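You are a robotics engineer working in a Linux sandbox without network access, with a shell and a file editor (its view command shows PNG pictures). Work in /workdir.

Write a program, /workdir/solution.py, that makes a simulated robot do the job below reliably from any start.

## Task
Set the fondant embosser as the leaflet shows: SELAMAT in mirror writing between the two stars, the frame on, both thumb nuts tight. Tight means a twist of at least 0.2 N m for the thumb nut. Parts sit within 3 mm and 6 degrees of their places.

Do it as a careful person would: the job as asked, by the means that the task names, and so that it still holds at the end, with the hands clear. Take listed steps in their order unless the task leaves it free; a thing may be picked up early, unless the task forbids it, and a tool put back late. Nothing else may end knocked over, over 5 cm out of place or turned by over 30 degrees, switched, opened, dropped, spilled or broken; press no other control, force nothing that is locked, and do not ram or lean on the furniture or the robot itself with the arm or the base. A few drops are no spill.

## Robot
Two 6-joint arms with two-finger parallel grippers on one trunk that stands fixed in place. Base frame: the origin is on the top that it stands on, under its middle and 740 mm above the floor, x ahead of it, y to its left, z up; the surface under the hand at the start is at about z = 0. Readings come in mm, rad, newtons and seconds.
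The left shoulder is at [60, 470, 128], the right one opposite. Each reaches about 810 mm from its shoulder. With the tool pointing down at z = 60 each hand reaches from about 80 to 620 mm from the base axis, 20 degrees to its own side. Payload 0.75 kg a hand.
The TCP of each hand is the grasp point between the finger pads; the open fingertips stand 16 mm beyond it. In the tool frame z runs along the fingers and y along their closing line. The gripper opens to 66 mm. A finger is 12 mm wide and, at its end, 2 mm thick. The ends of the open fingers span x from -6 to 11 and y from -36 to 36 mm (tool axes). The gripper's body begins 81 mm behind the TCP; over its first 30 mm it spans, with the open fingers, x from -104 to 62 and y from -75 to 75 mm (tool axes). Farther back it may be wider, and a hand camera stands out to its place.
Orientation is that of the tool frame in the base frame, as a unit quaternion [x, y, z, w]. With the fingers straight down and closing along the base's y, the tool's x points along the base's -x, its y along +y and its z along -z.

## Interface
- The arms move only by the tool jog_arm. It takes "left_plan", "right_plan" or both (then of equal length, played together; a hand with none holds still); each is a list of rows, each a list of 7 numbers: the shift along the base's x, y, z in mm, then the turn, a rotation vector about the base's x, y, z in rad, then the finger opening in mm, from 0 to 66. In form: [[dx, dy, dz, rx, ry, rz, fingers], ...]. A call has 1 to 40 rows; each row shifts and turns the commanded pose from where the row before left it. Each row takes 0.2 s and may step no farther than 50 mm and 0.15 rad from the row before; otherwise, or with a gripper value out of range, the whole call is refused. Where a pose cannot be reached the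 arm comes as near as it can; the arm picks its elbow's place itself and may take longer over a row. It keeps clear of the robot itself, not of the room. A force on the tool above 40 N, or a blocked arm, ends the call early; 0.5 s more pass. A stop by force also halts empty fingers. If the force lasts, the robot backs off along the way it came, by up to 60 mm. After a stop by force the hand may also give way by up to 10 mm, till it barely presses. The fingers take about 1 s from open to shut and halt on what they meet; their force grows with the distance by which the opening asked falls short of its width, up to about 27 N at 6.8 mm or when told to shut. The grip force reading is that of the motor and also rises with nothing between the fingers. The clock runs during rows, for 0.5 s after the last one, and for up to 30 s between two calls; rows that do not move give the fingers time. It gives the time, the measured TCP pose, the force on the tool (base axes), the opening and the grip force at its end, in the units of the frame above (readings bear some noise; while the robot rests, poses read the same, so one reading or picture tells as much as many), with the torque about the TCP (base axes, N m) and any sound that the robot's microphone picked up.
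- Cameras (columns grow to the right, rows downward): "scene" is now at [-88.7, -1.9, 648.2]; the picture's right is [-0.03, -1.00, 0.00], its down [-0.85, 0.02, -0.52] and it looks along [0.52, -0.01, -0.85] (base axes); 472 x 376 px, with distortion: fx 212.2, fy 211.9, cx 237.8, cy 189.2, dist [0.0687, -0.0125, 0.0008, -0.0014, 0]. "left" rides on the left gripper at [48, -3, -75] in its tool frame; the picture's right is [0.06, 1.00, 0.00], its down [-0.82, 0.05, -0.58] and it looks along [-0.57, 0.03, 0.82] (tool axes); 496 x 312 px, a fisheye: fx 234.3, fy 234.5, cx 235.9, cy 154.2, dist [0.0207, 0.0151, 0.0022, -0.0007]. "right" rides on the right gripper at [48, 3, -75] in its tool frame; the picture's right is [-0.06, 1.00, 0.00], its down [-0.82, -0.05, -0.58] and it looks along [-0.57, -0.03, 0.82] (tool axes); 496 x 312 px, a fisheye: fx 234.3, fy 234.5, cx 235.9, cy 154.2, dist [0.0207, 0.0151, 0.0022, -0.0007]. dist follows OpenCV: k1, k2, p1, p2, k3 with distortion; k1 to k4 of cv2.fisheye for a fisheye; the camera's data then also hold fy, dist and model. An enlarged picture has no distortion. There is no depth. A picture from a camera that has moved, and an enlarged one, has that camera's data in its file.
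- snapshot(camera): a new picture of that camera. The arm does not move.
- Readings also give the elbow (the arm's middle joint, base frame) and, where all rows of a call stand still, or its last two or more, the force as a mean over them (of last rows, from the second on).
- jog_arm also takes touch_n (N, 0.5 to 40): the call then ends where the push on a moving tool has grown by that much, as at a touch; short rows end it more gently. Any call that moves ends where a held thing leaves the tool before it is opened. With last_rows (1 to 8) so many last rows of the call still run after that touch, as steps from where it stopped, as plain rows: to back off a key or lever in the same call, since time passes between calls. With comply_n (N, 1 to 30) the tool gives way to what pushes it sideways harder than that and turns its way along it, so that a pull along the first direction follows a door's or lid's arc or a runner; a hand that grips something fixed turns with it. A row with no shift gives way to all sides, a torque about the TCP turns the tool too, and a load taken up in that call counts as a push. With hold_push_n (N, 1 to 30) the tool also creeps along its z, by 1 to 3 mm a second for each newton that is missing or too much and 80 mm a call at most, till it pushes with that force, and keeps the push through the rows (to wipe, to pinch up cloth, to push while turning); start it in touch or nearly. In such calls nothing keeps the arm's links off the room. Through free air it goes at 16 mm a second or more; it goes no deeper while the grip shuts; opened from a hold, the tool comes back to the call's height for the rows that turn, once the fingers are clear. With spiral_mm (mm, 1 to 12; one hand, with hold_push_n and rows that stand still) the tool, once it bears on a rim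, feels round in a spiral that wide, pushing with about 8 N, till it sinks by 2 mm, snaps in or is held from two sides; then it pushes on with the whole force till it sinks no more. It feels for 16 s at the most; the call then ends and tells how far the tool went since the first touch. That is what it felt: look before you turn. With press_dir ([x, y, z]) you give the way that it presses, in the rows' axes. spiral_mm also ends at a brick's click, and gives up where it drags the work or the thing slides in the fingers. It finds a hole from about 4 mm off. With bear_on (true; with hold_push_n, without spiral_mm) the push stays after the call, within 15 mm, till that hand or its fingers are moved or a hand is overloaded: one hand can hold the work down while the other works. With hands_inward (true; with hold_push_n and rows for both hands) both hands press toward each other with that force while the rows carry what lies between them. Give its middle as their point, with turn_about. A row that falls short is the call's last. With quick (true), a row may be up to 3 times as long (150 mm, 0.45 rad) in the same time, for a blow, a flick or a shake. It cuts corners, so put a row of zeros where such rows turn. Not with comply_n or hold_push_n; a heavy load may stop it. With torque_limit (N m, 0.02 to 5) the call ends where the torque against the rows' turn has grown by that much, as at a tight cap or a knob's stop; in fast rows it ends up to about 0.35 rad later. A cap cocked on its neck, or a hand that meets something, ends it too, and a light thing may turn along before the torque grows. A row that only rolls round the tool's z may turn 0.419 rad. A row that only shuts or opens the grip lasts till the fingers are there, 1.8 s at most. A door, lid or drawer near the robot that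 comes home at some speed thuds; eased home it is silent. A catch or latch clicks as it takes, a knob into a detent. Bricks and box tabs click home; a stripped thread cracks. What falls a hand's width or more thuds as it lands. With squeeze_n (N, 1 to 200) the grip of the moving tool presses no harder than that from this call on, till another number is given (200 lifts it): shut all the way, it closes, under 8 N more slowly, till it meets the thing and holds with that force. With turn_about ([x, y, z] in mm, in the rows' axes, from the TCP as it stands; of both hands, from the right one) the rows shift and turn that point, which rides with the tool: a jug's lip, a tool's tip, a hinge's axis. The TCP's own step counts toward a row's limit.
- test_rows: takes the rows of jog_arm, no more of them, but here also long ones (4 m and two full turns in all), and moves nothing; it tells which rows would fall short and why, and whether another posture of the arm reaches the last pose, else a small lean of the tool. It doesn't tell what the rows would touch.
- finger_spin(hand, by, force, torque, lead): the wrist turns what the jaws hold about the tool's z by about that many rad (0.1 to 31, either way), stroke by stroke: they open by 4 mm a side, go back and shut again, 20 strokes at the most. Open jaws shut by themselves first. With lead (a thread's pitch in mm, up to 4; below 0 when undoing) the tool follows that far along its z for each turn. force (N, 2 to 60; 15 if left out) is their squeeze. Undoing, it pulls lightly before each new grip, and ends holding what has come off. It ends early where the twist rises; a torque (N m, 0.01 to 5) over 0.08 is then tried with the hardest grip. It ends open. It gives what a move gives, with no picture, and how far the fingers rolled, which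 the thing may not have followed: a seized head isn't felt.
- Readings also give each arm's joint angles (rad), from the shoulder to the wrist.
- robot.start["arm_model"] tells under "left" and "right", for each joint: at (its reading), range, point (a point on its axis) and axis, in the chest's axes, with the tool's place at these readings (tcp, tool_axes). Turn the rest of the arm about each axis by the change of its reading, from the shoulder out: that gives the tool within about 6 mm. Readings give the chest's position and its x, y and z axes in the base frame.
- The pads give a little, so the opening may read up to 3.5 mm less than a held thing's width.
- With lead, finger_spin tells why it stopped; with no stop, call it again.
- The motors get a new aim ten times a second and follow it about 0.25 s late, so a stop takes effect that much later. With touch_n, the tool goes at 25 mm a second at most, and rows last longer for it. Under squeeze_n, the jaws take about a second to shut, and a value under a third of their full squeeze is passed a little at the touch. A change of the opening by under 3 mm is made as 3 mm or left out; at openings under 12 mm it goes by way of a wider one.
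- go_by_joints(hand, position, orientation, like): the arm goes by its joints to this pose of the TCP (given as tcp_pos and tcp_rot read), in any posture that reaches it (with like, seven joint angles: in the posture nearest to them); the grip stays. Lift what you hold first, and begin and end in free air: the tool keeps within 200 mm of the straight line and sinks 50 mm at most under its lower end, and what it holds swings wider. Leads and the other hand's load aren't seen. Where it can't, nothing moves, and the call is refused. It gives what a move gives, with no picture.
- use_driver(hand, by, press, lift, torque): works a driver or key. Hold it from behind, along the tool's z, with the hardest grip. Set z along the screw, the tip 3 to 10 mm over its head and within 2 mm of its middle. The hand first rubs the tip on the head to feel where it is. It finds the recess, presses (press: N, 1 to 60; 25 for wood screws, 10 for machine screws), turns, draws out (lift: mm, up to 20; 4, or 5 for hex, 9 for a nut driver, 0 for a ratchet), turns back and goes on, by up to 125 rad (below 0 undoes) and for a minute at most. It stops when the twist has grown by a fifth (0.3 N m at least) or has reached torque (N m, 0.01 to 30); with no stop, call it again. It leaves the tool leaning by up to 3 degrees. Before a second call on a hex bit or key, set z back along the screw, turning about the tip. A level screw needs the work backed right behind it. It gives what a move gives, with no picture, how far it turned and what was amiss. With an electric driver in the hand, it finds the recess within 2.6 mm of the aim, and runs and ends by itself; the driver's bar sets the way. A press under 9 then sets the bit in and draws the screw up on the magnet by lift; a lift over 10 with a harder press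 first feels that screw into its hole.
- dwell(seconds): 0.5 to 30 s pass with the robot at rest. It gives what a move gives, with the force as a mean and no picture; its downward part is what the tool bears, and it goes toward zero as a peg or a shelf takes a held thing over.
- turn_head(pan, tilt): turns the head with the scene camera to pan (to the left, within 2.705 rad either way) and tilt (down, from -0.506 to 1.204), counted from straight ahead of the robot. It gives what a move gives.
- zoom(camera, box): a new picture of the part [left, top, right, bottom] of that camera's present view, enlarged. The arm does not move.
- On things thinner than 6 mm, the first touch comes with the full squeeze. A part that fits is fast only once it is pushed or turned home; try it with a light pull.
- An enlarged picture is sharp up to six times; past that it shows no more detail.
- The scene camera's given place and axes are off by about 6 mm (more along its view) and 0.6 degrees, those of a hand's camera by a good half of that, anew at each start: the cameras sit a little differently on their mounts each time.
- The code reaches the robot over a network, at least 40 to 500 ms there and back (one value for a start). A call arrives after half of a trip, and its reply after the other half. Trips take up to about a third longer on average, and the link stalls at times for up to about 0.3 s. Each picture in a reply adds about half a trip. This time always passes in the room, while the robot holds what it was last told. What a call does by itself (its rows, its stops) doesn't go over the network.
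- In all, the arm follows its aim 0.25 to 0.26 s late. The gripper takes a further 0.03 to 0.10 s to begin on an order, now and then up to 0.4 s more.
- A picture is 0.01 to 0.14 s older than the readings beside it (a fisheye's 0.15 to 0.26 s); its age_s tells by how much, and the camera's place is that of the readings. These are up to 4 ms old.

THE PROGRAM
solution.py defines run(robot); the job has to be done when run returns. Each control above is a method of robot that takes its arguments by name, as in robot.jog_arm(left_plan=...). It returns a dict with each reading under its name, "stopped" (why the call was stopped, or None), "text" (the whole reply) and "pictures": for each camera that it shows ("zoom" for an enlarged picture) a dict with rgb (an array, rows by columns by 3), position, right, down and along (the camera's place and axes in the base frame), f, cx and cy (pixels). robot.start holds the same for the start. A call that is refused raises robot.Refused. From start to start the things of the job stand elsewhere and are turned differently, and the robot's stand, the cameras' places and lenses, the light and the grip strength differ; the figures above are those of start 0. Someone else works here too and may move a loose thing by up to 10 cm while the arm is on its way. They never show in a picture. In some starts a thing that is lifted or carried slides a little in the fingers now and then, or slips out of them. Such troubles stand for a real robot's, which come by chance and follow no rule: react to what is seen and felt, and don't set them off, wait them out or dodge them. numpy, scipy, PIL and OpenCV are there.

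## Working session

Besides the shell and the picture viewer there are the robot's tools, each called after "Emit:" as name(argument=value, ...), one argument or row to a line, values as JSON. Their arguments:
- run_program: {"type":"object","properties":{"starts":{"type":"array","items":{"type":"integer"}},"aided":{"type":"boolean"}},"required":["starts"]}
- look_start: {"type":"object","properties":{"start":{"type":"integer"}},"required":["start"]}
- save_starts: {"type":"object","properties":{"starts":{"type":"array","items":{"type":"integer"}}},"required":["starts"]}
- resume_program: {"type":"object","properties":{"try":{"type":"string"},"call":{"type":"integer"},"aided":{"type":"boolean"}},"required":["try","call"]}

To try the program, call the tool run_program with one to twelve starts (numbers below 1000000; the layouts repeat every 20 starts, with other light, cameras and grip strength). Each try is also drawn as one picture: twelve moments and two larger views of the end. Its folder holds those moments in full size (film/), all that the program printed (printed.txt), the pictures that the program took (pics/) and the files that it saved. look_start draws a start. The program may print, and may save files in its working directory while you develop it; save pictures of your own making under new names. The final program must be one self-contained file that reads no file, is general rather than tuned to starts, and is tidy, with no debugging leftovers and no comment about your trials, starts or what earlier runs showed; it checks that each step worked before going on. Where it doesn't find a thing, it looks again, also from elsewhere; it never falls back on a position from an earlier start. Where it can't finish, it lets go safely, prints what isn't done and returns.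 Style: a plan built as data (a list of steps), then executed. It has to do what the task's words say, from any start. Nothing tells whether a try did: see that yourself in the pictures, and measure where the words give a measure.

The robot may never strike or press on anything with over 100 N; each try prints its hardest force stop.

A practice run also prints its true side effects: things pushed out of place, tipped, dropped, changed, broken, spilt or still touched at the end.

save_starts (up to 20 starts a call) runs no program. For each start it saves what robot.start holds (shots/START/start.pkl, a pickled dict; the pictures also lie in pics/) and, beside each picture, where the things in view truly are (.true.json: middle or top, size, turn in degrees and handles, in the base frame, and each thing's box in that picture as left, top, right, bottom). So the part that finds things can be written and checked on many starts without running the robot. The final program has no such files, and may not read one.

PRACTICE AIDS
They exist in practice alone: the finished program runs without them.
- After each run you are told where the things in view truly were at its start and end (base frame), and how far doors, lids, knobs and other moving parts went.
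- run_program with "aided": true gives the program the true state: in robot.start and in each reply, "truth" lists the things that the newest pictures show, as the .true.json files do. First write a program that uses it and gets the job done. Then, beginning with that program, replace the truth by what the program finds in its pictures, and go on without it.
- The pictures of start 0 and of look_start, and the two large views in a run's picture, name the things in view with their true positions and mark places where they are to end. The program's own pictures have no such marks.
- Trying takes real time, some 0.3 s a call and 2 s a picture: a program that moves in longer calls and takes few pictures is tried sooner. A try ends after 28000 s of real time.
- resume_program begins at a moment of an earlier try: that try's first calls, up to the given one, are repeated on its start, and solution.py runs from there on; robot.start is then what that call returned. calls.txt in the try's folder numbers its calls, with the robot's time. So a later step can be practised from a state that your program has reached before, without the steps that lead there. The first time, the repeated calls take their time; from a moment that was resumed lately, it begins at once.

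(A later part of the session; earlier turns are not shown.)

```bash
cd /workdir; cat src/e_world.py src/d_arm.py
```

```text
# ---------------------------------------------------------------- what stands where

BOARD = ((-150, -420, 0), (150, 420, BOARD_TOP))
FRAME_REST = ((66, -124, BOARD_TOP), (134, 124, BOARD_TOP + 10))
RESTS = [((66, y - 5, BOARD_TOP), (134, y + 5, BOARD_TOP + 10)) for y in (-118, 118)]
LEAFLET = ((0, -218, 0), (100, 218, 285))
TABLE = ((-2000, -2000, -50), (2000, 2000, 0))
TRUNK = [((-90, -30, 0), (30, 30, 700)), ((-60, -60, 0), (60, 60, 12))]

SURE = spread(1.5, 1.5, 0.015, 0.02)

# A seat's pose is in the bed's axes. Above it lie the rim on which a part lands if it misses, the height from which
# it is lined up, and the height at which it may be let go. The slack is how well it has to be lined up.
Seat = collections.namedtuple("Seat", "name kind pose rim hover home slack")
TILE_SEATS = [Seat(f"the {glyph} in pocket {k + 1}", glyph, flat(0, (4 - k) * PITCH, POCKET_FLOOR),
                   PLATE_TOP - POCKET_FLOOR, 27, 1.8, (0.4, 1.5, 0.02, 0.01)) for k, glyph in enumerate(ROW)]
FRAME_SEAT = Seat("the frame", "frame", flat(0, 0, FRAME_LEVEL), STUD_TOP - FRAME_LEVEL, 14, 4,
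                  (0.5, 1.5, 0.008, 0.003))
NUT_SEATS = [Seat(f"the {side} thumb nut", "nut", flat(0, y, NUT_LEVEL), STUD_TOP - NUT_LEVEL, 14, 12,
                  (0.5, 1.5, 0.015, 0.1)) for side, y in (("left", STUD_Y), ("right", -STUD_Y))]
SEATS = [*TILE_SEATS, FRAME_SEAT, *NUT_SEATS]


class Thing:
    """A tile (its kind is its glyph, or "?" while that can't be read), the frame or a nut."""

    def __init__(self, kind, T, doubt=SURE):
        self.kind, self.pose, self.doubt = kind, T, doubt

    @property
    def shape(self):
        return SHAPES[self.kind]

    @property
    def blocks(self):
        return [(self.pose, box) for box in (self.shape.boxes if self.kind == "frame" else [self.shape.bounds])]


def twins(kind):
    """The turns that leave a part looking the same."""
    count = 12 if kind == "nut" else 2 if kind in ("S", "*", "?", "frame") else 1
    return [flat(0, 0, 0, 2 * np.pi * k / count) for k in range(count)]


def offset_from(goal, thing):
    """The step from the goal to the thing, leaving out turns that make no difference."""
    step = min((step_between(goal @ twin, thing.pose) for twin in twins(thing.kind)), key=lambda s: norm(s[3:]))
    return step * (1, 1, 1, 1, 1, thing.kind != "nut")


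class World:
    def __init__(self):
        self.bed = self.board = self.leaflet = None
        self.things = []

    def level(self, x, y):
        """The height of what lies under this place."""
        return BOARD_TOP * (box_gap(apply(inv(self.board), (x, y, 1)), BOARD) < 0) + PLATE_TOP * self.over_bed(x, y)

    def over_bed(self, x, y, margin=0):
        return box_gap(apply(inv(self.bed), (x, y, BOARD_TOP + 1)), SHAPES["bed"].bounds) < margin

    def lacking(self):
        """How many parts of each kind are yet to be found; a tile that can't be read stands for any."""
        lack = collections.Counter(seat.kind for seat in SEATS)
        lack.subtract(thing.kind for thing in self.things)
        lack["?"] += sum(lack[glyph] for glyph in GLYPHS)
        return lack

    def at_seat(self, seat):
        """The part that sits in the seat, if it is the right one. A nut may be anywhere on its stud."""
        for thing in (thing for thing in self.things if thing.kind == seat.kind and thing.doubt is SURE):
            off = offset_from(self.bed @ seat.pose, thing)
            if norm(off[:2]) < 2.5 and off[2] < (10 if seat.kind == "nut" else 2.2) and norm(off[3:]) < 0.09:
                return thing
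        return None

    def seated(self):
        return [thing for thing in map(self.at_seat, SEATS) if thing is not None]

    def move_bed(self, T):
        """The bed lies loose; what sits on it goes with it."""
        bed = flat(*T[:2, 3], BOARD_TOP, yaw_of(T))
        for thing in self.seated():
            thing.pose = bed @ inv(self.bed) @ thing.pose
        self.bed = bed

    def bed_now(self):
        """The bed's shape with as much of the assembly as is on it, and the parts that this shape includes."""
        tiles, frame = [self.at_seat(seat) for seat in TILE_SEATS], self.at_seat(FRAME_SEAT)
        if not all(tiles):
            return SHAPES["bed"], []
        return (SHAPES["clamped bed"], tiles + [frame]) if frame else (SHAPES["set bed"], tiles)

    def next_part(self, seat):
        """The part to be dealt with next for this seat: one astray on the bed, one that fits, or one yet unread."""
        seated, goal = self.seated(), self.bed @ seat.pose
        loose = sorted((t for t in self.things if t not in seated),
                       key=lambda t: (t.kind != "frame", norm(t.pose[:3, 3] - goal[:3, 3])))
        astray = [t for t in loose if self.over_bed(*t.pose[:2, 3], 5)]
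        return next(iter(astray + [t for t in loose if t.kind == seat.kind] + [t for t in loose if t.kind == "?"]), None)

    def clamped(self, thing):
        """Whether a part that comes later in the assembly holds this one down."""
        later = {"nut": [], "frame": NUT_SEATS}.get(thing.kind, [FRAME_SEAT])
        return any(map(self.at_seat, later)) and self.over_bed(*thing.pose[:2, 3]) and thing.pose[2, 3] < 38

    def fallen(self, thing):
        """The pose of a thing that has fallen back onto its lowest face."""
        T = thing.pose
        axis = np.abs(T[2, :3]).argmax()
        up = T[:3, axis] * np.sign(T[2, axis])
        T = moved(T, np.r_[0, 0, 0, np.cross(up, Z)])
        return raised(T, self.level(*T[:2, 3]) - apply(T, corners(thing.shape.bounds))[:, 2].min())

    def resting(self, shape, T, eye):
        """The pose shifted along the line of sight from the eye, to the farthest place where there is room for it."""
        shifts = np.arange(-40, 70, 0.5)[:, None] * unit(eye - T[:3, 3])
        points = apply(T, shape.edges[::2, :3]) + shifts[:, None]
        gaps = np.min([box_gap(apply(inv(place), points), box).min(1) for place, box in self.obstacles()], 0)
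        return moved(T, shifts[np.argmax(gaps > -2)] + 2.2 * unit(eye - T[:3, 3]))

    def covers(self, thing):
        """What may hide a part of the thing."""
        return self.blocks(thing) + [(self.bed, box) for box in SHAPES["bed"].boxes[1:]]

    def blocks(self, *but):
        return [block for thing in self.things if thing not in but for block in thing.blocks]

    def obstacles(self, but=None):
        studs = [((-4, y - 4, 0), (4, y + 4, STUD_TOP)) for y in (-STUD_Y, STUD_Y)]
        fixed = [(np.eye(4), box) for box in [TABLE, *TRUNK]] + [(self.board, box) for box in [BOARD, *RESTS]]
        fixed += [(self.bed, box) for box in [SHAPES["bed"].bounds, *studs]]
        return fixed + [(self.leaflet, LEAFLET)] * (self.leaflet is not None) + self.blocks(but)

    def free_spots(self, but, arms):
        """Level places with room round them: two that all the arms reach well, and one near each arm."""
        if but.kind == "frame":
            return [apply(self.board, np.mean(FRAME_REST, 0)) + 5 * Z]
        grid = np.array([(x, y, self.level(x, y) + 6) for x in range(120, 440, 10) for y in range(-300, 301, 10)])
        blocks = [(np.eye(4), TRUNK[1]), (self.board, FRAME_REST), (self.bed, SHAPES["bed"].bounds), *self.blocks(but)]
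        room = np.min([box_gap(apply(inv(T), grid), box) for T, box in blocks], 0)
        rim = np.abs(apply(inv(self.board), grid)[:, :2]) - BOARD[1][:2]
        comfort = np.minimum(np.minimum(room, np.abs(rim.max(1)) + 6), 42) - 8 * (grid[:, 2] < BOARD_TOP)
        reach = [np.linalg.norm(grid[:, :2] - arm.pivots[0][:2], axis=1) for arm in arms]
        strains = [np.maximum(np.max(reach, 0) - 500, 0) / 4] * 2 + [np.abs(r - 380) / 10 for r in reach]
        spots = []
        for strain in strains:
            best = np.argmax(comfort - strain)
            if comfort[best] > 20:
                spots.append(grid[best] - 6 * Z)
            comfort[np.linalg.norm(grid - grid[best], axis=1) < 35] = 0
        return spots


# ---------------------------------------------------------------- how to hold a part, and by which way to bring it

Grasp = collections.namedtuple("Grasp", "pose width cost")
Leg = collections.namedtuple("Leg", "arm grasp end last")

DOWN = np.diag([-1.0, 1, -1])
HAND = np.array(list(itertools.product((-104, -50, 0, 62), (-75, -38, 0, 38, 75), (-81, -111, -150))), float)
SPARE_OPENING, CLEAR_HEIGHT = 12, 90


def grasps_of(kind):
    """Each grasp leans about the closing line; its pose is the tool's in the part's axes."""
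    def grasp(yaw, lean, height, beyond, aside, width, cost):
        hand = pose(turn(yaw * Z) @ turn(np.radians(lean) * Y) @ DOWN, height * Z)
        return Grasp(hand @ pose(at=(-aside, 0, beyond - 16)), width, cost)

    ends = (np.pi / 2, -np.pi / 2)
    if kind == "frame":
        return [grasp(yaw, lean, 4.5, 2.7, 3.5, 52, abs(lean) / 8) for yaw in ends for lean in range(-18, 19, 6)]
    leans = [s * lean for lean in (25, 40, 50, 65, 90, 115, 140, 165) for s in (-1, 1)]
    if kind == "nut":
        return ([grasp(k * np.pi / 6, 0, 14, 6.5, 0, 27, 0) for k in range(12)]
                + [grasp(k * np.pi / 2, lean, 14, 5, 3, 27, 1) for k in range(4) for lean in leans])
    return ([grasp(yaw, lean, 14, 6, 2.5, 26, abs(lean) / 8) for yaw in ends for lean in (0, -10, 10)]
            + [grasp(yaw, lean, 15, 4.5, 3, 26, 1) for yaw in ends for lean in leans]
            + [grasp(yaw, lean, 12, 4.5, 3, 20, 3) for yaw in (0, np.pi) for lean in [0] + leans])


def gap_to(obstacles, points):
    return min(box_gap(apply(inv(T), points), box).min() for T, box in obstacles)


def aloft(tool):
    """The pose straight above, at which the hand and its load clear all that lies on the table."""
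    return raised(tool, max(25, CLEAR_HEIGHT - tool[2, 3], 75 - apply(tool, HAND)[:, 2].min()))


def way_out(tool):
    """The steepest direction in which the open fingers leave what lies between them."""
    return unit(Z - tool[2, 1] * tool[:3, 1])


def strain_of(arm, grasp, T, obstacles):
    """How awkward it is to hold a part in this pose; None if the arm can't."""
    tool = T @ grasp.pose
    tilt = np.arccos(np.clip(-tool[2, 2], -1, 1))
    if tilt > 0.9 or norm((tool[:3, 3] - 200 * tool[:3, 2] - arm.pivots[0])[:2]) > 620:
        return None
    hand = gap_to(obstacles, apply(tool, HAND))
    q = arm.joints_for(tool) if hand > 10 else None
    above = None if q is None else arm.joints_for(aloft(tool), q)
    if above is None:
        return None
    elbow, wrist = np.minimum(q, above)[[ELBOW, WRIST]]
    if elbow < 0.55 or wrist < 0.35 or min(arm.leeway(q), arm.leeway(above)) < 0.15:
        return None
    fingers = np.vstack(finger_points(grasp.width) + finger_points(grasp.width + SPARE_OPENING))
    fingers = apply(tool, fingers)
    gap = gap_to(obstacles, np.vstack([fingers + out * way_out(tool) for out in (0, 10, 20)]))
    if gap < -0.5:
        return None
    return (2 * tilt + max(0, 3 - gap) + max(0, 35 - hand) / 8 + 8 * max(0, 0.85 - elbow) + 4 * max(0, 0.6 - wrist)
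            + 3 * max(0, abs(q[ROLL]) - 2.5))


def rests_of(kind, spots):
    """The poses in which a part may be put down on the way: upright or, but for the frame, on one of its sides."""
    if kind == "frame":
        return [flat(*spot, yaw) for spot in spots for yaw in (0, np.pi)]
    half_width = SHAPES[kind].bounds[1][1]
    stances = [np.eye(4)] + [pose(turn(s * np.pi / 2 * X), (0, 12 * s, half_width)) for s in (-1, 1)]
    return [flat(*spot, k * np.pi / 4) @ stance for stance in stances for spot in spots for k in range(8)]


def tipped(rest, grasp, kind, angle):
    """The rest pose tipped about the closing line, onto an edge from which the part falls back by itself."""
    T = moved(rest, np.r_[0, 0, 0, angle * (rest @ grasp.pose)[:3, 1]])
    bounds = corners(SHAPES[kind].bounds)
    return raised(T, apply(rest, bounds)[:, 2].min() - apply(T, bounds)[:, 2].min())


def first_leg(world, arms, thing, goal):
    """The first leg of the easiest way that takes the thing to the goal, or with no goal, to stand upright."""
    obstacles, grasps = world.obstacles(thing), grasps_of(thing.kind)
    holds = [(arm, k) for arm in arms for k in range(len(grasps))]
    rests = rests_of(thing.kind, world.free_spots(thing, arms))

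    def swing(end):
        return norm(step_between(thing.pose, end)[3:]) * (10 if thing.kind == "frame" else 0.1)

    def strains(T):
        found = {(arm, k): strain_of(arm, grasps[k], T, obstacles) for arm, k in holds}
        return {hold: strain + grasps[hold[1]].cost for hold, strain in found.items() if strain is not None}

    @functools.cache
    def putting(hold, index):
        arm, grasp, rest = hold[0], grasps[hold[1]], rests[index]
        upright = rest[2, 2] > 0.9 and grasp.width == 26
        angles = (0, -0.2, 0.2, -0.36, 0.36) if upright and grasp.pose[2, 2] > -0.9 else (0,)
        ends = [(tipped(rest, grasp, thing.kind, angle), 4 * abs(angle)) for angle in angles]
        found = [(strain_of(arm, grasp, end, obstacles), extra + swing(end), end) for end, extra in ends]
        return min(((s + extra, end) for s, extra, end in found if s is not None), key=lambda f: f[0], default=None)

    taking = functools.cache(lambda index: strains(rests[index]))
    finishes = []
    for end in [] if goal is None else [goal @ twin for twin in twins(thing.kind)]:
        finishes += [(hold, strain + swing(end), end) for hold, strain in strains(end).items()
                     if grasps[hold[1]].pose[2, 2] < -0.95 and grasps[hold[1]].width > 20]
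    reached, ways = {hold: (strain, None) for hold, strain in strains(thing.pose).items()}, []
    for _ in range(4):
        ways += [(reached[hold][0] + strain, reached[hold][1] or Leg(hold[0], grasps[hold[1]], end, True))
                 for hold, strain, end in finishes if hold in reached]
        if ways:
            return min(ways, key=lambda way: way[0])[1]
        further = dict(reached)
        for index, rest in enumerate(rests):
            puts = [(hold, cost, leg, putting(hold, index)) for hold, (cost, leg) in reached.items()]
            puts = [(cost + put[0] + 10, leg or Leg(hold[0], grasps[hold[1]], put[1], False))
                    for hold, cost, leg, put in puts if put]
            if puts:
                cost, leg = min(puts, key=lambda put: put[0])
                if goal is None and rest[2, 2] > 0.9:
                    ways.append((cost, leg))
                for hold, strain in taking(index).items():
                    if hold not in further or cost + strain < further[hold][0]:
                        further[hold] = cost + strain, leg
        reached = further
    raise Trouble("no hand can bring the part")
# ---------------------------------------------------------------- an arm with soft joints and untrue readings

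JOINTS = [0, 1, 3, 4, 5, 6]
SHOULDER, ELBOW, WRIST, ROLL = 1, 2, 4, 5
PLAY = np.array([2.3, 0, 5, 1.1, 2.3, 2.2]) / 1000
SCATTER = np.array([1.5, 2.5, 3.5, 1.8, 2.5, 2.2]) / 1000
SAG = np.r_[0, 0, -7, 0, 0, 0, 4.6e-5, 2.5e-5, 4.5e-5, np.zeros(6)]
SAG_COV = np.diag(np.square(np.r_[2, 2, 5, 0.02, 0.02, 0.01, 5e-6, 5e-6, 5e-6, SCATTER]))
FAULT_COV = np.diag(np.square([6, 6, 2] + [0.04] * 6 + [1.5] * 3 + [0.007] * 3))
WOBBLE = spread(0.7, 0.7, 0.005, 0.005)
WIDE_BOX = [106, 50, 366, 230]


class Trouble(Exception):
    """A step did not go as planned."""


class Arm:
    """Moves one hand and keeps track of where it truly is.

    Each joint comes to rest short of its aim, so the aim is given a lead. The lead is learnt on the way; it is made
    of an offset of the commanded pose, the sag of shoulder and elbow, friction, and a rest that changes with posture.
    The readings are off by a fault: a shift of the base, an offset of each joint, a shift and turn of the tool.
    The fault is learnt from sights of the bed.
    """

    def __init__(self, robot, side):
        start = robot.start
        model = start["arm_model"][side]
        chest = pose(np.array(start["chest axes"]).T, start["chest position"])
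        self.robot, self.side, self.lens = robot, side, start["pictures"][side]
        self.zero, self.limits = np.array(model["at"])[JOINTS], np.array(model["range"])[JOINTS]
        self.pivots = apply(chest, model["point"])[JOINTS]
        self.axes = unit(np.array(model["axis"])[JOINTS] @ chest[:3, :3].T)
        self.end = chest @ pose(Rotation.from_matrix(np.array(model["tool_axes"]).T).as_matrix(), model["tcp"])
        self.handed = np.sign(self.axes[ROLL] @ self.end[:3, 2])
        self.fault, self.fault_cov, self.sights, self.mount = np.zeros(15), FAULT_COV, [], np.eye(4)
        self.read(start)
        self.aim, self.sag, self.sag_cov, self.opening = self.q, SAG, SAG_COV, 66.0
        self.eye = inv(self.model(self.q)[0]) @ camera_pose(self.lens)

    # kinematics

    def model(self, q):
        """The tool's pose at these joint angles, and its step for a turn of each joint."""
        R, at, axes, pivots = np.eye(3), np.zeros(3), [], []
        for axis, pivot, angle in zip(self.axes, self.pivots, q - self.zero):
            axes.append(R @ axis)
            pivots.append(R @ pivot + at)
            R = R @ turn(axis * angle)
            at = pivots[-1] - R @ pivot
        T = pose(R, at) @ self.end
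        return T, np.hstack([np.cross(axes, T[:3, 3] - pivots), axes]).T

    def solve(self, T, q):
        for _ in range(25):
            here, moves = self.model(q)
            change = np.linalg.lstsq(moves, step_between(here, T), rcond=None)[0]
            q = q + change / max(1, np.abs(change).max() / 0.5)
            if np.abs(change).max() < 1e-5:
                return q
        return None

    def tool_at(self, q):
        T = self.model(q + self.fault[3:9])[0] @ pose(turn(self.fault[12:]), self.fault[9:12])
        return moved(T, self.fault[:3])

    @property
    def tool(self):
        return self.tool_at(self.q)

    def joints_for(self, T, near=None):
        """The joint readings at which the tool truly has this pose, or None if it is out of reach."""
        T = moved(T, -self.fault[:3]) @ inv(pose(turn(self.fault[12:]), self.fault[9:12]))
        if near is None:
            out, now = T[:3, 3] - 200 * T[:3, 2] - self.pivots[0], self.pivots[4] - self.pivots[0]
            near = np.array([self.zero[0] + self.axes[0, 2] * wrap(np.arctan2(*out[1::-1]) - np.arctan2(*now[1::-1])),
                             0.2, 1.25, 0, 1.7, 0])
            near[5] = yaw_of(inv(self.model(near)[0]) @ T)
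        q = self.solve(T, near)
        if q is None:
            return None
        q = wrap(q - self.fault[3:9])
        return q if self.leeway(q) > 0.04 and q[ELBOW] > 0.25 and q[WRIST] > 0.15 else None

    def leeway(self, q):
        return min((q - self.limits[:, 0]).min(), (self.limits[:, 1] - q).min())

    # learning the fault

    def fault_moves(self, q):
        T, moves = self.model(q + self.fault[3:9])
        return np.hstack([np.eye(6)[:, :3], moves, np.kron(np.eye(2), T[:3, :3])])

    def doubt(self, point):
        """How far a thing at this point may seem to be off, seen from the hand."""
        moves = self.fault_moves(self.q)
        return carried(2 * (moves @ self.fault_cov @ moves.T + WOBBLE), point - self.tool[:3, 3])

    def learn(self, fit, true_pose):
        lever = self.tool[:3, 3] - fit.pose[:3, 3]
        seen_from = true_pose @ inv(fit.pose) @ self.tool
        self.sights = [s for s in self.sights if np.abs(s[0] - self.q).max() > 0.06]
        self.sights.append((self.q, seen_from, np.linalg.inv(carried(fit.cov, lever) + WOBBLE)))
        for _ in range(3):
            known = np.linalg.inv(FAULT_COV)
            pull = -known @ self.fault
            for q, tool, weight in self.sights:
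                moves = self.fault_moves(q)
                known = known + moves.T @ weight @ moves
                pull = pull + moves.T @ weight @ step_between(self.tool_at(q), tool)
            self.fault_cov = np.linalg.inv(known)
            self.fault = self.fault + self.fault_cov @ pull

    # looking

    def look(self, points=None):
        """An enlarged picture of the points, or else of all round the fingertips."""
        box = WIDE_BOX
        if points is not None:
            box = zoom_box(self.lens, apply(inv(self.tool @ self.mount @ self.eye), points), 110)
        picture = self.robot.zoom(camera=self.side, box=box)["pictures"]["zoom"]
        return View(picture, self.tool @ self.mount @ inv(self.model(self.q)[0]) @ camera_pose(picture))

    def fingers(self):
        return [apply(self.tool, finger) for finger in finger_points(self.width + 1.5, (-1, 16, 40, 70))]

    def find_fingertips(self, view):
        """Tells from the fingertips in the picture how the camera sits on the hand."""
        fit = view.fit(fingertip_shape(self.width), self.tool, spread(3, 3.5, 0.004, 0.005))
        note("tips", self.side, fit.share, step_between(self.tool, fit.pose))  # DBG
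        if fit.share > 0.7:
            self.mount = inv(fit.pose) @ self.tool @ self.mount
        return fit.share > 0.7

    # moving

    def read(self, reply):
        q = np.array(reply[f"{self.side}_joint angles"])[JOINTS]
        T, moves = self.model(q)
        self.q = q + np.linalg.pinv(moves[:3]) @ (reply[f"{self.side}_tcp_pos"] - T[:3, 3])
        self.width, self.twist = reply[f"{self.side}_gripper_width"], -T[:3, 2] @ reply[f"{self.side}_wrist_torque"]

    def order(self, control, **arguments):
        """Calls a control that moves the hand. After a stop the aim is no longer where it was sent."""
        reply = getattr(self.robot, control)(**arguments)
        self.read(reply)
        if reply["stopped"] or control != "jog_arm":
            self.aim, self.sag, self.sag_cov = self.q, np.r_[np.zeros(6), self.sag[6:]], SAG_COV
        return reply

    def send(self, aims, rest=2):
        rows, last = [], self.model(self.aim)[0]
        for T in (self.model(q)[0] for q in aims):
            step, last = step_between(last, T), T
            parts = 1 + int(max(norm(step[:3]) / 48, norm(step[3:]) / 0.145))
            rows += [[*(step / parts).tolist(), self.opening]] * parts
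        rows += [[0.0] * 6 + [self.opening]] * rest
        self.aim = aims[-1] if len(aims) else self.aim
        for first in range(0, len(rows), 40):
            reply = self.order("jog_arm", **{f"{self.side}_plan": rows[first:first + 40]})
            if reply["stopped"]:
                raise Trouble(f"the {self.side} arm stopped: {reply['stopped']}")

    def lead_terms(self, q, way):
        """How each unknown adds to the lead of joints that have come to q this way (1 or -1 for each)."""
        T, moves = self.model(q)
        lever = moves[2] - 100 * np.cross(moves[3:].T, T[:3, 2])[:, 2]
        offset = np.linalg.pinv(moves)
        return np.c_[offset[:, :3], offset[:, 3:] @ T[:3, :3], np.diag(lever)[:, 1:3],
                     np.diag(way * np.abs(lever))[:, SHOULDER], np.eye(6)]

    def follow(self, path, free=True):
        """Takes the joints along the path. In free air, where they come to rest tells more about their lead."""
        kept = np.r_[np.ones(9), np.full(6, np.exp(-0.1 - norm(path[-1] - self.q) / 0.5))]
        self.sag, self.sag_cov = kept * self.sag, np.outer(kept, kept) * self.sag_cov + (1 - kept ** 2) * SAG_COV
        before = self.q  # DBG
        mark, lead, way, aims = self.q, self.aim - self.q, np.zeros(6), []
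        for q in path:
            going = np.abs(q - mark) > 0.0003
            way, mark = np.where(going, np.sign(q - mark), way), np.where(going, q, mark)
            aims.append(q + np.where(way != 0, self.lead_terms(q, way) @ self.sag + way * PLAY, lead))
        if len(aims) == 1:
            aims = [self.aim + part * (aims[0] - self.aim) for part in (0.55, 0.85, 1)]
        self.send(aims)
        record("move", self.side, before, path[-1], way, self.aim, self.q, self.sag, len(path), free)  # DBG
        if free:
            terms = self.lead_terms(path[-1], way)[way != 0]
            doubt = terms @ self.sag_cov @ terms.T + np.diag(SCATTER[way != 0] ** 2)
            gain = self.sag_cov @ terms.T @ np.linalg.inv(doubt)
            self.sag = self.sag + gain @ (path[-1] - self.q)[way != 0]
            self.sag_cov = self.sag_cov - gain @ terms @ self.sag_cov

    def line(self, start, T, stride):
        """Joint angles that take the tool from the start angles to the pose, or near it, in a straight line."""
        near = start if np.abs(step_between(self.tool_at(start), T)[3:]).max() < 0.5 else None
        for _ in range(12):
            goal = self.joints_for(T, near)
            if goal is not None:
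                break
            T = moved(T, 4 * unit((self.pivots[0] - T[:3, 3]) * (1, 1, 0)))
        else:
            raise Trouble(f"the {self.side} arm can't reach its place")
        origin = self.tool_at(start)[:3, 3]
        count = 1 + int(1.5 * max(norm(T[:3, 3] - origin) / stride, np.abs(goal - start).max() / 0.16))
        path = []
        for t in (0.5 - 0.5 * np.cos(np.pi * (k + 1) / count) for k in range(count)):
            blend = start + t * (goal - start)
            q = self.joints_for(pose(self.tool_at(blend)[:3, :3], origin + t * (T[:3, 3] - origin)), blend)
            path.append(blend if q is None else q)
        return path

    def goto(self, *poses, stride=40, free=True):
        path = [self.q]
        for T in poses:
            path += self.line(path[-1], T, stride)
        self.follow(path[1:], free)

    def settle(self, goal, part, slack, above=0.0, tries=7):
        """Nudges the part (a pose in the tool's axes) to where the shoulder alone would lower it onto the goal.

        A joint that moves lands a little off, so only those are moved that gain more than they scatter.
        The slack is what is good enough: sideways, in height, in tilt and in yaw.
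        """
        weights = 1 / np.array(slack)[[0, 0, 1, 2, 2, 3]]
        for _ in range(tries):
            here = self.tool @ part
            moves = self.model(self.q + self.fault[3:9])[1]
            moves[:3] += np.cross(moves[3:].T, here[:3, 3] - self.tool[:3, 3]).T
            miss, options = step_between(here, goal), []
            for chosen in itertools.product((0, 1), repeat=5):
                used = np.insert(chosen, SHOULDER, 1).astype(bool)
                A = weights[:, None] * moves * used
                change = np.linalg.lstsq(A, weights * miss, rcond=None)[0] * used
                left = norm(weights * miss - A @ change)
                options.append((left ** 2 + 0.5 * np.sum(np.delete(A * SCATTER, SHOULDER, 1) ** 2), left, change))
            change = np.zeros(6) if options[0][1] < 1 else min(options[1:], key=lambda option: option[0])[2]
            change[SHOULDER] = 0
            rise = miss[2] + above - moves[2] @ change
            if abs(rise) > slack[1]:
                change[SHOULDER] = rise / moves[2, SHOULDER]
            if not change.any():
                break
            self.follow([self.q + change])
        note("  settle", _, options[0][1], step_between(self.tool @ part, goal))  # DBG

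    def lower(self, depth):
        """Lowers the tool with the shoulder alone; what it meets on the way is pressed only lightly."""
        change = np.eye(6)[SHOULDER] * -depth / self.model(self.q)[1][2, SHOULDER]
        count = 3 + int(abs(depth) / 3)
        self.follow([self.q + change * (k + 1) / count for k in range(count)], free=False)

    def wiggle_to(self, T, radius=1.4):
        """Goes slowly to the pose in small circles, so that the load doesn't stay caught on an edge."""
        path = np.array(self.line(self.q, T, 0.6))
        levers = np.linalg.norm(self.model(self.q)[1][:2, [0, WRIST]], axis=0)
        angles = np.arange(len(path) - 3)[:, None] - (0, np.pi / 2)
        path[:-3, [0, WRIST]] += radius * np.sin(angles) / levers
        self.follow(path, free=False)

    def relax(self):
        """Takes friction's part out of the shoulder's lead, so that the arm won't creep while the wrist rolls."""
        aim = self.aim.copy()
        aim[SHOULDER] = self.q[SHOULDER] + self.lead_terms(self.q, np.zeros(6))[SHOULDER] @ self.sag
        self.send([aim], rest=0)

    @property
    def rolled(self):
        """The angle that the wrist is sent to, counted the way that a nut in the fingers tightens."""
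        return self.handed * self.aim[ROLL]

    def roll(self, angle, rows=14, **limits):
        """Rolls the wrist alone to this angle, and tells whether a rising twist stopped it."""
        axis, change = self.model(self.aim)[0][:3, 2], angle - self.rolled
        self.aim = self.aim + self.handed * change * np.eye(6)[ROLL]
        plan = [[0.0, 0.0, 0.0, *(axis * change / rows).tolist(), self.opening]] * rows
        reply = self.order("jog_arm", **{f"{self.side}_plan": plan}, **limits)
        note("  roll", self.rolled, self.tool[:3, 3], self.width, reply[f"{self.side}_finger_force"], self.twist, [(t["centre"], t["yaw"]) for t in reply.get("truth", []) if "nut" in t["name"] and norm(t["centre"] - self.tool[:3, 3]) < 50])  # DBG
        if reply["stopped"] and "torque" not in reply["stopped"]:
            raise Trouble(f"the {self.side} arm stopped: {reply['stopped']}")
        return bool(reply["stopped"])

    def twist_home(self, wanted):
        """Rolls on in small steps till the twist has grown to what is wanted or the fingers slip; gives the twist."""
        twists = [0.0]
        while len(twists) < 16 and sum(twist > 0.6 * wanted for twist in twists) < 6 and self.leeway(self.aim) > 0.08:
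            self.roll(self.rolled + 0.04, 2)
            twists.append(self.twist)
            if np.mean(twists[-2:]) > wanted:
                break
        return max(np.convolve(twists, (0.5, 0.5)))

    def grip(self, opening):
        self.opening = float(opening)
        self.send([], rest=3)
```

```bash
cd /workdir; cat src/c_view.py src/f_survey.py
```

```text
# ---------------------------------------------------------------- finding a shape's pose in a picture

Fit = collections.namedtuple("Fit", "pose share cov")
Reading = collections.namedtuple("Reading", "glyph pose clear")
PALE, HIDDEN = 1, 2


def camera_pose(picture):
    axes = Rotation.from_matrix(np.c_[picture["right"], picture["down"], picture["along"]]).as_matrix()
    return pose(axes, picture["position"])


def zoom_box(picture, points, least):
    """The part of a camera's whole view that shows these points, which are given in the camera's axes."""
    ray = points[:, :2] / np.maximum(points[:, 2:], 1)
    r = np.linalg.norm(ray, axis=1, keepdims=True) + 1e-9
    k = picture["dist"]
    if picture["model"] == "fisheye":
        bent = np.arctan(r) * np.polyval([k[3], k[2], k[1], k[0], 1], np.arctan(r) ** 2)
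    else:
        bent = r * np.polyval([k[1], k[0], 1], np.minimum(r * r, 3))
    size = np.array(picture["rgb"].shape[1::-1])
    pixels = np.clip(ray / r * bent * (picture["f"], picture["fy"]) + (picture["cx"], picture["cy"]), 0, size)
    low, high = pixels.min(0), pixels.max(0)
    half = np.minimum(np.maximum(high - low, least), size) / 2
    middle = np.clip((low + high) / 2, half, size - half)
    return [int(v) for v in np.r_[middle - half, middle + half]]


class View:
    """An enlarged picture, with the best knowledge of where its camera stood."""

    def __init__(self, picture, camera):
        self.rgb, self.camera = picture["rgb"], camera
        self.f, self.centre = picture["f"], np.array([picture["cx"], picture["cy"]])
        self.size = np.array(self.rgb.shape[1::-1])
        self.image = cv2.GaussianBlur(self.rgb.astype(np.float32) + 14, (0, 0), 0.7)
        self.covered, self.blocks, self.wood = np.zeros(self.rgb.shape[:2], np.uint8), [], np.array([230, 195, 145])

    def project(self, points):
        p = apply(inv(self.camera), points)
        return self.f * p[..., :2] / np.maximum(p[..., 2:], 1) + self.centre

    def on_level(self, pixels, z):
        """The points at height z that these pixels show."""
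        rays = np.c_[(np.reshape(pixels, (-1, 2)) - self.centre) / self.f, np.ones(np.size(pixels) // 2)]
        rays = rays @ self.camera[:3, :3].T
        return self.camera[:3, 3] + rays * (z - self.camera[2, 3]) / rays[:, 2:]

    def paint(self, canvas, points, value):
        points = points[apply(inv(self.camera), points)[:, 2] > 10]
        if len(points) > 2:
            hull = cv2.convexHull(np.round(np.clip(self.project(points), -2000, 2000) * 8).astype(np.int32))
            cv2.fillConvexPoly(canvas, hull, value, shift=3)

    def behind(self, blocks, hulls=(), mark=HIDDEN):
        """This view without what the blocks (each a pose and a box) and the hulls (each a set of points) hide."""
        view = copy.copy(self)
        view.covered, view.blocks = self.covered.copy(), self.blocks + list(blocks)
        for points in hulls:
            self.paint(view.covered, points, mark)
        return view

    def region(self, T, box):
        """The pixels that a box with this pose takes up."""
        canvas = np.zeros_like(self.covered)
        self.paint(canvas, apply(T, corners(box)), 1)
        return canvas > 0

    def resampled(self, camera, distance, scale, width, height):
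        """What lies this far in front of another camera, as that would show it at so many pixels a mm."""
        centre = np.array([width, height]) / 2
        plane = np.dstack([(np.indices((width, height)).T - centre) / scale, np.full((height, width), distance)])
        grid = np.float32(self.project(apply(camera, plane)))
        rgb = cv2.remap(self.rgb, grid, None, cv2.INTER_LINEAR, borderMode=cv2.BORDER_REPLICATE)
        view = View({"rgb": rgb, "f": scale * distance, "cx": centre[0], "cy": centre[1]}, camera)
        view.covered = cv2.remap(self.covered, grid, None, cv2.INTER_NEAREST, borderValue=HIDDEN)
        view.blocks, view.wood = self.blocks, self.wood
        return view

    def from_above(self, z):
        return self.resampled(pose(np.c_[-Y, -X, -Z], (330, 0, z + 10000)), 10000, 0.5, 600, 300)

    def close_up(self, point, scale):
        ray = point - self.camera[:3, 3]
        camera = moved(self.camera, np.r_[0, 0, 0, Rotation.align_vectors(ray, self.camera[:3, 2])[0].as_rotvec()])
        return self.resampled(camera, norm(ray), scale, 72 * scale, 72 * scale)

    # by colour

    def clue(self, values, blind=HIDDEN):
        """Values from 0 to 1; a half, which tells nothing, where the picture is covered."""
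        return np.float32(np.where(self.covered >= blind, 0.5, np.clip(values, 0, 1)))

    def purple(self):
        return self.clue(np.log(self.image) @ (1.4, -3.5, 2.1) - 0.15)

    def pale(self):
        """What is purple or paler than the board's wood. A tile's shaded side may be neither."""
        red, green, blue = np.log(self.image / self.wood).transpose(2, 0, 1)
        pale = np.minimum.reduce([6 * (blue - red) - 0.25, 25 * (green - red) + 0.3, 3 * blue + 2])
        return self.clue(0.27 + 0.73 * np.clip(np.maximum(pale, 2 * self.purple - 0.4), 0, 1), PALE)

    def amber(self):
        _, green, blue = np.log(self.image / self.wood).transpose(2, 0, 1)
        return self.clue(3 * (green - blue) - 0.7)

    def sketch(self, kind, T):
        """A small part as it would show in the colours: its whole outline, and its glyph."""
        shape, (outline, ink) = SHAPES[kind], np.zeros((2, *self.covered.shape), np.float32)
        for bar in apply(T, shape.bars):
            self.paint(ink, bar, 0.45 if kind == "?" else 0.85)
        for solid in shape.solids:
            self.paint(outline, apply(T, solid), 1)
        if (self.camera[:3, 3] - T[:3, 3]) @ T[:3, 2] < BODY_TOP:
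            ink *= 1 - outline
        return np.maximum(outline, ink), ink

    def explains(self, kind, T, leeway=0):
        """How many pixels' colours the part explains, if it may shift by the leeway, and the pose that does so."""
        inner = np.s_[leeway:self.size[1] - leeway, leeway:self.size[0] - leeway]
        clues = zip((self.amber,) if kind == "nut" else (self.pale, self.purple), self.sketch(kind, T), (1, 2.5))
        gain = sum(weight * (2 * cv2.matchTemplate(clue, drawn[inner], cv2.TM_CCORR) - np.sum(drawn[inner] ** 2))
                   for clue, drawn, weight in clues)
        _, best, _, shift = cv2.minMaxLoc(gain)
        pixel = norm(T[:3, 3] - self.camera[:3, 3]) / self.f
        return best * pixel ** 2, moved(T, self.camera[:3, :2] @ np.subtract(shift, leeway) * pixel)

    def read_glyph(self, T):
        """The glyph and the pose that best explain the purple on a tile, and whether no other comes near."""
        near = self.close_up(apply(T, BODY_TOP * Z), 3)
        readings = [(*near.explains(glyph, T @ flat(0, 0, 0, yaw), 4), glyph)
                    for glyph in GLYPHS for yaw in ((0,) if glyph in "S*" else (0, np.pi))]
        (best, T, glyph), (rival, _, _) = sorted(readings, key=lambda reading: -reading[0])[:2]
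        self.rival = rival, best  # DBG
        return Reading(glyph, T, best > rival + 25)

    # by edges

    def edges_of(self, shape, T):
        """For the shape's edges in view: their pixels, their normals, and how a step of the pose moves them."""
        edges = shape.facing(apply(inv(T), self.camera[:3, 3]))
        points = apply(T, edges[:, :3])
        pixels = self.project(points)
        cell = np.clip(pixels, 0, self.size - 1).astype(int)
        shown = (pixels > 4).all(1) & (pixels < self.size - 5).all(1) & (self.covered[cell[:, 1], cell[:, 0]] < HIDDEN)
        for place, box in self.blocks:
            shown &= ~ray_hits_box(apply(inv(place), self.camera[:3, 3]), apply(inv(place), points), box, -0.5)
        edges, points, pixels = edges[shown], points[shown], pixels[shown]
        by_shift = np.stack([self.project(points + 0.01 * axis) - pixels for axis in (X, Y, Z)], 2) / 0.01
        along = unit((by_shift @ (edges[:, 3:6] @ T[:3, :3].T)[..., None])[..., 0] + 1e-9)
        by_turn = np.cross((points - T[:3, 3])[:, None], by_shift)
        return pixels, np.c_[along[:, 1], -along[:, 0]], np.concatenate([by_shift, by_turn], 2)

    def edges_near(self, pixels, normals, reach):
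        """The offsets and strengths of the picture's clearest edges along each normal."""
        out, aside = np.arange(-reach - 4, reach + 5), np.linspace(-2.5, 2.5, 5)
        grid = (pixels[:, None, None] + out[:, None, None] * normals[:, None, None]
                + aside[:, None] * (normals[:, ::-1] * (-1, 1))[:, None, None])
        grid = grid.reshape(len(pixels), -1, 2).astype(np.float32)
        profile = cv2.remap(self.image, grid[..., 0], grid[..., 1], cv2.INTER_LINEAR, borderMode=cv2.BORDER_REPLICATE)
        profile = profile.reshape(len(pixels), len(out), len(aside), 3).mean(2)
        profile /= profile.mean(1, keepdims=True)
        slope = np.linalg.norm(profile[:, 2:] - profile[:, :-2], axis=2) / 2
        before, here, after = slope[:, 2:-4], slope[:, 3:-3], slope[:, 4:-2]
        sharp = (here - 0.7 * np.minimum(slope[:, :-6], slope[:, 6:])) / profile[:, 4:-4].mean(2)
        sharp = np.maximum(sharp - 0.003, 0)
        peak = (here >= before) & (here > after)
        strength = peak * sharp / (sharp + 0.03)
        offset = out[4:-4] + peak * 0.5 * (before - after) / np.minimum(before - 2 * here + after, -1e-6)
        best = np.argsort(-strength, axis=1)[:, :max(3, reach // 2)]
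        return np.take_along_axis(offset, best, 1), np.take_along_axis(strength, best, 1)

    def edge_maps(self):
        """For eight directions of the normal: how clear an edge lies near each pixel."""
        across, down = (cv2.Sobel(np.log(self.image), -1, *d, scale=1 / 8) for d in ((1, 0), (0, 1)))
        slopes = [np.linalg.norm(across * np.cos(a) + down * np.sin(a), axis=2) for a in np.arange(8) * np.pi / 8]
        maps = []
        for k, slope in enumerate(slopes):
            clear = np.maximum(slope - 1.5 * slopes[k - 4] - 0.7 * cv2.blur(slope, (7, 7)), 0).astype(np.float32)
            maps.append(cv2.GaussianBlur(cv2.dilate(clear / (clear + 0.03), np.ones((3, 3))), (0, 0), 1.5))
        return np.array(maps)

    def guesses(self, shape, T, cov, keep):
        """The poses round T whose edges fall best on the picture's, each with its score."""
        pixels, normals, moves = self.edges_of(shape, T)
        if len(pixels) < 15:
            return []
        some = np.linspace(0, len(pixels) - 1, min(len(pixels), 120)).astype(int)
        pixels, normals, moves = pixels[some], normals[some], moves[some] @ np.linalg.cholesky(cov)
        ways = np.round(np.arctan2(normals[:, 1], normals[:, 0]) * 8 / np.pi).astype(int) % 8
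        across = np.einsum("na,nak->nk", normals, moves)
        widths, axes = np.linalg.svd(across / np.sqrt(len(some)), full_matrices=False)[1:]
        count = int(np.clip(4 * np.prod(np.maximum(1, widths)), 50, 40000))
        draws = np.random.default_rng(0).normal(size=(count, 6)) * np.clip(widths, 0.01, 1.2) @ axes
        at = np.clip(pixels.ravel() + draws @ moves.reshape(-1, 6).T + 0.5, 0, np.tile(self.size - 1, len(some)))
        at = at.astype(int)
        scores = self.edge_maps[ways, at[:, 1::2], at[:, ::2]].mean(1) - 0.002 * (draws ** 2).sum(1)
        found = []
        while len(found) < keep and scores.max() > 0:
            best = scores.argmax()
            found.append((scores[best], moved(T, np.linalg.cholesky(cov) @ draws[best])))
            scores[np.linalg.norm((draws - draws[best]) @ axes.T * widths, axis=1) < 4] = -1
        return found

    def refine(self, shape, T, expected, cov):
        """Draws the pose onto the picture's edges; the share tells how much of the shape found an edge."""
        belief, known, share = np.linalg.inv(cov), np.zeros((6, 6)), 0.0
        for reach, widths in ((10, (4, 3, 2.2)), (6, (2, 1.5, 1.2)), (4, (1.0, 0.8, 0.8))):
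            pixels, normals, moves = self.edges_of(shape, T)
            if len(pixels) < 15:
                return Fit(expected, 0.0, cov)
            across = np.einsum("na,nak->nk", normals, moves)
            offsets, strengths = self.edges_near(pixels, normals, reach)
            step, pull = np.zeros(6), belief @ step_between(T, expected)
            for width in np.repeat(widths, 2):
                weights = strengths * np.exp(-0.5 * ((offsets - (across @ step)[:, None]) / width) ** 2)
                weights /= weights.sum(1, keepdims=True) + 0.15
                trust = 0.15 / width ** 2
                known = trust * (across.T * weights.sum(1)) @ across
                step = np.linalg.solve(known + belief, trust * across.T @ (weights * offsets).sum(1) + pull)
                share = float(weights.sum(1).mean())
            T = moved(T, step)
        return Fit(T, share, np.linalg.inv(known + belief))

    def fit(self, shape, expected, cov, tries=4):
        """The shape's pose, sought as far round the expected one as the covariance allows."""
        starts = [expected] + [T for _, T in self.guesses(shape, expected, cov, tries)]
        return max((self.refine(shape, T, expected, cov) for T in starts), key=lambda fit: fit.share)
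# ---------------------------------------------------------------- finding the parts

FIELD = ((80, -600, 0), (600, 600, 40))
MIDDLE = (325, 0)
PLATE = ((-27, -155, PLATE_TOP), (27, 155, 45))

# The ways in which a part may lie, each a tilt and a spin in degrees: upright, on a face, or leaning on something.
STANCES = [[(0, 0)], [(90, 0), (180, 0)], list(itertools.product(range(15, 180, 15), range(0, 180, 15)))]


def largest_patch(mask):
    count, labels, stats, _ = cv2.connectedComponentsWithStats(mask.astype(np.uint8))
    return np.argwhere(labels == 1 + stats[1:, 4].argmax())[:, ::-1] if count > 1 else np.zeros((0, 2), int)


def along_sight(view, T, length):
    """The covariance of a pose whose distance from the camera may be off by this length."""
    ray = np.r_[length * unit(T[:3, 3] - view.camera[:3, 3]), 0, 0, 0]
    return np.outer(ray, ray)


class Surveyor:
    def __init__(self, robot, world):
        self.robot, self.world, self.correction = robot, world, np.eye(4)

    def survey(self):
        """Finds everything anew with the scene camera."""
        if self.world.board is None:
            self.robot.turn_head(pan=0.0, tilt=1.0)
        self.read_scene(self.panorama())

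    def read_scene(self, view):
        world = self.world
        if world.board is None:
            self.find_board(view)
        self.find_bed(view)
        self.take_in_wood(view)
        self.find_leaflet(view)
        known, world.things = {seat.name: world.at_seat(seat) for seat in SEATS}, []
        self.find_frame(view, known[FRAME_SEAT.name])
        for seat in (*NUT_SEATS, *TILE_SEATS):
            self.check_seat(view, seat, known[seat.name])
        self.search(view)

    def panorama(self):
        """One large picture of the field, put together from enlarged ones."""
        lens = self.robot.snapshot(camera="scene")["pictures"]["scene"]
        points, f = apply(inv(camera_pose(lens)), corners(FIELD)), 1300
        left, top, right, bottom = zoom_box(lens, points, 0)
        outline = f * points[:, :2] / points[:, 2:]
        origin, size = outline.min(0), np.ptp(outline, axis=0).astype(int).tolist()
        rgb = np.zeros((size[1], size[0], 3), np.uint8)
        for y in np.linspace(top, bottom - 63, 2 + (bottom - top - 64) // 58).astype(int).tolist():
            for x in np.linspace(left, right - 79, 2 + (right - left - 80) // 74).astype(int).tolist():
                part = self.robot.zoom(camera="scene", box=[x, y, x + 79, y + 63])["pictures"]["zoom"]
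                scale = f / part["f"]
                warp = np.c_[scale * np.eye(2), -scale * np.array([part["cx"], part["cy"]]) - origin]
                cv2.warpAffine(part["rgb"], warp, size, rgb, cv2.INTER_LINEAR, cv2.BORDER_TRANSPARENT)
        picture = {"rgb": rgb, "f": f, "cx": -origin[0], "cy": -origin[1]}
        record("pano", {**part, **picture, "rgb": cv2.imencode(".png", rgb)[1]}, self.correction, self.world.board, self.world.bed, [(t.kind, t.pose, t.doubt is SURE) for t in self.world.things], SPY[0].truth)  # DBG
        return View(picture, self.correction @ camera_pose(lens))

    def take_in_wood(self, view):
        """Other colours are told from that of the board."""
        wood = view.region(self.world.board, BOARD) & (self.marked(view).covered == 0)
        if wood.any():
            view.wood = np.median(view.image[wood][::7], 0)

    def marked(self, view):
        """The view with all that is known marked in it. On the bed's plate, only paleness tells nothing."""
        def hulls(blocks):
            return [apply(T, corners(np.add(box, [[-2], [2]]))) for T, box in blocks if T is not None]

        world = self.world
        view = view.behind([], hulls([(world.bed, SHAPES["bed"].bounds)]))
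        view = view.behind([], [apply(world.bed, corners(PLATE))], PALE)
        return view.behind([], hulls([(world.leaflet, SHAPES["leaflet"].bounds), *world.blocks()]))

    # the large things

    def find_flat(self, view, shape, z, cov, depths=(0,)):
        """Seeks a large thing that lies at height z anywhere on the table, first as seen from above."""
        top = view.from_above(z + BOARD_TOP)
        found = [guess for yaw in np.arange(-4, 5) * 0.3
                 for guess in top.guesses(shape, flat(*MIDDLE, z, yaw), spread(70, 0.1, 1e-4, 0.12), 3)]
        fits = [top.fit(shape, T, spread(8, 0.1, 1e-4, 0.03), 2) for _, T in sorted(found, key=lambda f: -f[0])[:8]]
        starts = [moved(fit.pose, depth * view.camera[:3, 2])
                  for fit in sorted(fits, key=lambda fit: -fit.share)[:3] for depth in depths]
        return max((view.fit(shape, T, cov) for T in starts), key=lambda fit: fit.share)

    def find_board(self, view):
        """The board is known to lie level, so it also tells how the camera truly sits."""
        fit = self.find_flat(view, SHAPES["board"], 0, spread(8, 6, 0.012, 0.01), (-30, -15, 0, 15, 30))
        note("board", fit.share, step_between(np.eye(4), fit.pose))  # DBG
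        if fit.share < 0.45:
            raise Trouble("the board is nowhere to be seen")
        self.world.board = flat(*fit.pose[:2, 3], 0, yaw_of(fit.pose))
        self.correction = self.world.board @ inv(fit.pose)
        view.camera = self.correction @ view.camera

    def find_bed(self, view):
        world, (shape, parts), fit = self.world, self.world.bed_now(), None
        if world.bed is not None:
            covers = [block for thing in world.seated() if thing not in parts for block in thing.blocks]
            fit = view.behind(covers).fit(shape, world.bed, spread(4, 0.5, 0.002, 0.03))
        if fit is None or fit.share < 0.5:
            fit = self.find_flat(view, shape, BOARD_TOP, spread(3, 0.5, 0.002, 0.015))
        note("bed", fit.share, step_between(np.eye(4), fit.pose))  # DBG
        if fit.share < 0.35:
            raise Trouble("the bed is nowhere to be seen")
        world.move_bed(fit.pose)

    def find_leaflet(self, view):
        """The leaflet is the one large white thing off the board; it leans back from its lower edge."""
        self.world.leaflet = None
        top = self.marked(view).from_above(4)
        white = (top.pale > 0.75) & ~top.region(self.world.board, BOARD)
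        white = cv2.morphologyEx(white.astype(np.uint8), cv2.MORPH_CLOSE, np.ones((3, 3)))
        patch = largest_patch(cv2.morphologyEx(white, cv2.MORPH_OPEN, np.ones((3, 27))))
        if len(patch) > 500:
            ends = top.on_level(cv2.approxPolyDP(cv2.convexHull(patch), 3, True), 4)
            a, b = min(zip(ends, np.roll(ends, 1, 0)), key=lambda e: (e[0] + e[1])[0] - norm(e[0] - e[1]))
            T = flat(*(a + b) / 2, np.arctan((a - b)[0] / (b - a)[1])) @ pose(turn(0.35 * Y))
            self.world.leaflet = view.fit(SHAPES["leaflet"], T, spread(15, 0.5, 0.01, 0.02)).pose

    def find_frame(self, view, known):
        """The frame is the one large purple thing. It may lie at any height."""
        leaflet = [apply(T, corners(SHAPES["leaflet"].bounds)) for T in [self.world.leaflet] if T is not None]
        top, fits = view.behind([], leaflet).from_above(30), []
        patch = largest_patch(cv2.erode(np.uint8(top.purple > 0.7), np.ones((3, 3))))
        if len(patch) < 500:
            return
        outline = view.project(top.on_level(cv2.boxPoints(cv2.minAreaRect(patch)), 30))
        for z in (4, 18, 30, 44, 58):
            ring = view.on_level(outline, z)
            length = max(np.diff(ring, axis=0), key=norm)
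            T = flat(*ring.mean(0)[:2], z - FRAME_TOP / 2, np.arctan(-length[0] / (length[1] + 1e-9)))
            fits.append(view.fit(SHAPES["frame"], T, spread(4, 6, 0.08, 0.02)))
        fit = max(fits, key=lambda fit: fit.share)
        note("frame", fit.share, step_between(np.eye(4), fit.pose))  # DBG
        frame = Thing("frame", fit.pose, spread(3, 4, 0.04, 0.01))
        if fit.share > 0.4:
            self.world.things.append(known if known and norm(offset_from(known.pose, frame)[:3]) < 6 else frame)

    # the small things

    def check_seat(self, view, seat, known):
        """A part that a hand has seen seated stays so for as long as this picture agrees."""
        world, goal = self.world, self.world.bed @ seat.pose
        doubt = spread(1, 3 if seat.kind == "nut" else 1, 0.01, 0.015)
        view = view.behind(world.covers(None))
        fit = view.fit(SHAPES[seat.kind], known.pose if known else goal, doubt, 2)
        off = offset_from(goal, Thing(seat.kind, fit.pose))
        if fit.share < 0.5 or norm(off[:2]) > 3 or norm(off[3:]) > 0.09:
            return
        if seat.kind == "nut":
            agrees = view.close_up(fit.pose[:3, 3], 1).explains("nut", fit.pose)[0] > 200
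        else:
            agrees = known is not None or view.read_glyph(fit.pose).glyph == seat.kind
        note("  seat", seat.kind, agrees, fit.share, step_between(goal, fit.pose))  # DBG
        if agrees:
            world.things.append(known or Thing(seat.kind, fit.pose, 4 * doubt))

    def search(self, view):
        """Adds the tiles and nuts that the view shows beyond those that are known."""
        for kind in ("nut", "?"):
            tried = np.zeros((300, 600), np.uint8)
            for _ in range(self.world.lacking()[kind] + 3):
                marked = self.marked(view)
                top = marked.from_above(26)
                mask = np.float32(top.amber > 0.6 if kind == "nut" else (top.pale > 0.75) + 2 * (top.purple > 0.6))
                heat = (cv2.GaussianBlur(mask, (0, 0), 5) - 1.2 * cv2.GaussianBlur(mask, (0, 0), 16)) * (tried == 0)
                _, peak, _, pixel = cv2.minMaxLoc(heat)
                if peak < 0.1 or self.world.lacking()[kind] <= 0:
                    break
                cv2.circle(tried, pixel, 8, 1, -1)
                note("  peak", kind, peak, top.on_level(pixel, 26))  # DBG
                self.identify(marked, kind, top.on_level(pixel, 26)[0])

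    def identify(self, view, kind, point):
        """Tries how a tile or nut near this point may lie, and adds it to the world if one way fits the picture."""
        world, found = self.world, []
        dbg = []  # DBG
        middle = view.on_level(view.project(point), world.level(*point[:2]) + 14)[0]
        rough, fine = view.close_up(middle, 1), view.close_up(middle, 2)
        for oddness, stances in enumerate(STANCES):
            poses = [flat(*middle, yaw) @ pose(turn(np.radians(tilt) * X)) @ flat(0, 0, -14, np.radians(spin))
                     for tilt, spin in stances if kind != "nut" or spin == 0 for yaw in np.arange(-3.14, 3.13, 0.262)]
            guesses = sorted((rough.explains(kind, T, 11) for T in poses), key=lambda guess: -guess[0])
            starts = []
            for _, T in guesses[:4 + len(guesses) // 20]:
                if all(norm(offset_from(other, Thing(kind, T))[3:]) > 0.2 + 0.1 * oddness for other in starts):
                    starts.append(T)
            found += [self.examine(fine, kind, T, oddness) for T in starts[:10]]
            dbg.append(max(found[-len(starts[:10]):], key=lambda f: f[0])[1].dbg)  # DBG
            score, thing = max(found, key=lambda f: f[0])
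            if score > 1.33 and thing.kind != "?":
                break
        note("  found", thing.kind, float(score), *dbg)  # DBG
        if score > 0.72:
            thing.pose = world.resting(thing.shape, thing.pose, view.camera[:3, 3])
            world.things.append(thing)

    def examine(self, view, kind, T, oddness):
        """The part that fits best near this pose, and its score."""
        cov = spread(1.5, 1, 0.12 if oddness > 1 else 0.02, 0.12) + along_sight(view, T, 8)
        shape = SHAPES[kind]
        fit = view.refine(shape, T, T, cov)
        if kind != "nut":
            for _ in range(2):
                reading = view.read_glyph(fit.pose)
                fit = view.refine(SHAPES[reading.glyph], reading.pose, reading.pose, cov)
            gain = view.explains(reading.glyph, fit.pose)[0]
            kind = reading.glyph if reading.clear and self.world.lacking()[reading.glyph] > 0 else "?"
        else:
            gain = view.explains(kind, fit.pose)[0]
        thing = Thing(kind, fit.pose, spread(3, 3, 0.06, 0.06))
        thing.dbg = (kind, round(np.degrees(tilt_of(fit.pose))), round(fit.share, 2), round(gain), round(np.diff(getattr(view, "rival", (0, 0)))[0]))  # DBG
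        return fit.share + gain / 1000 - 0.06 * oddness, thing
```

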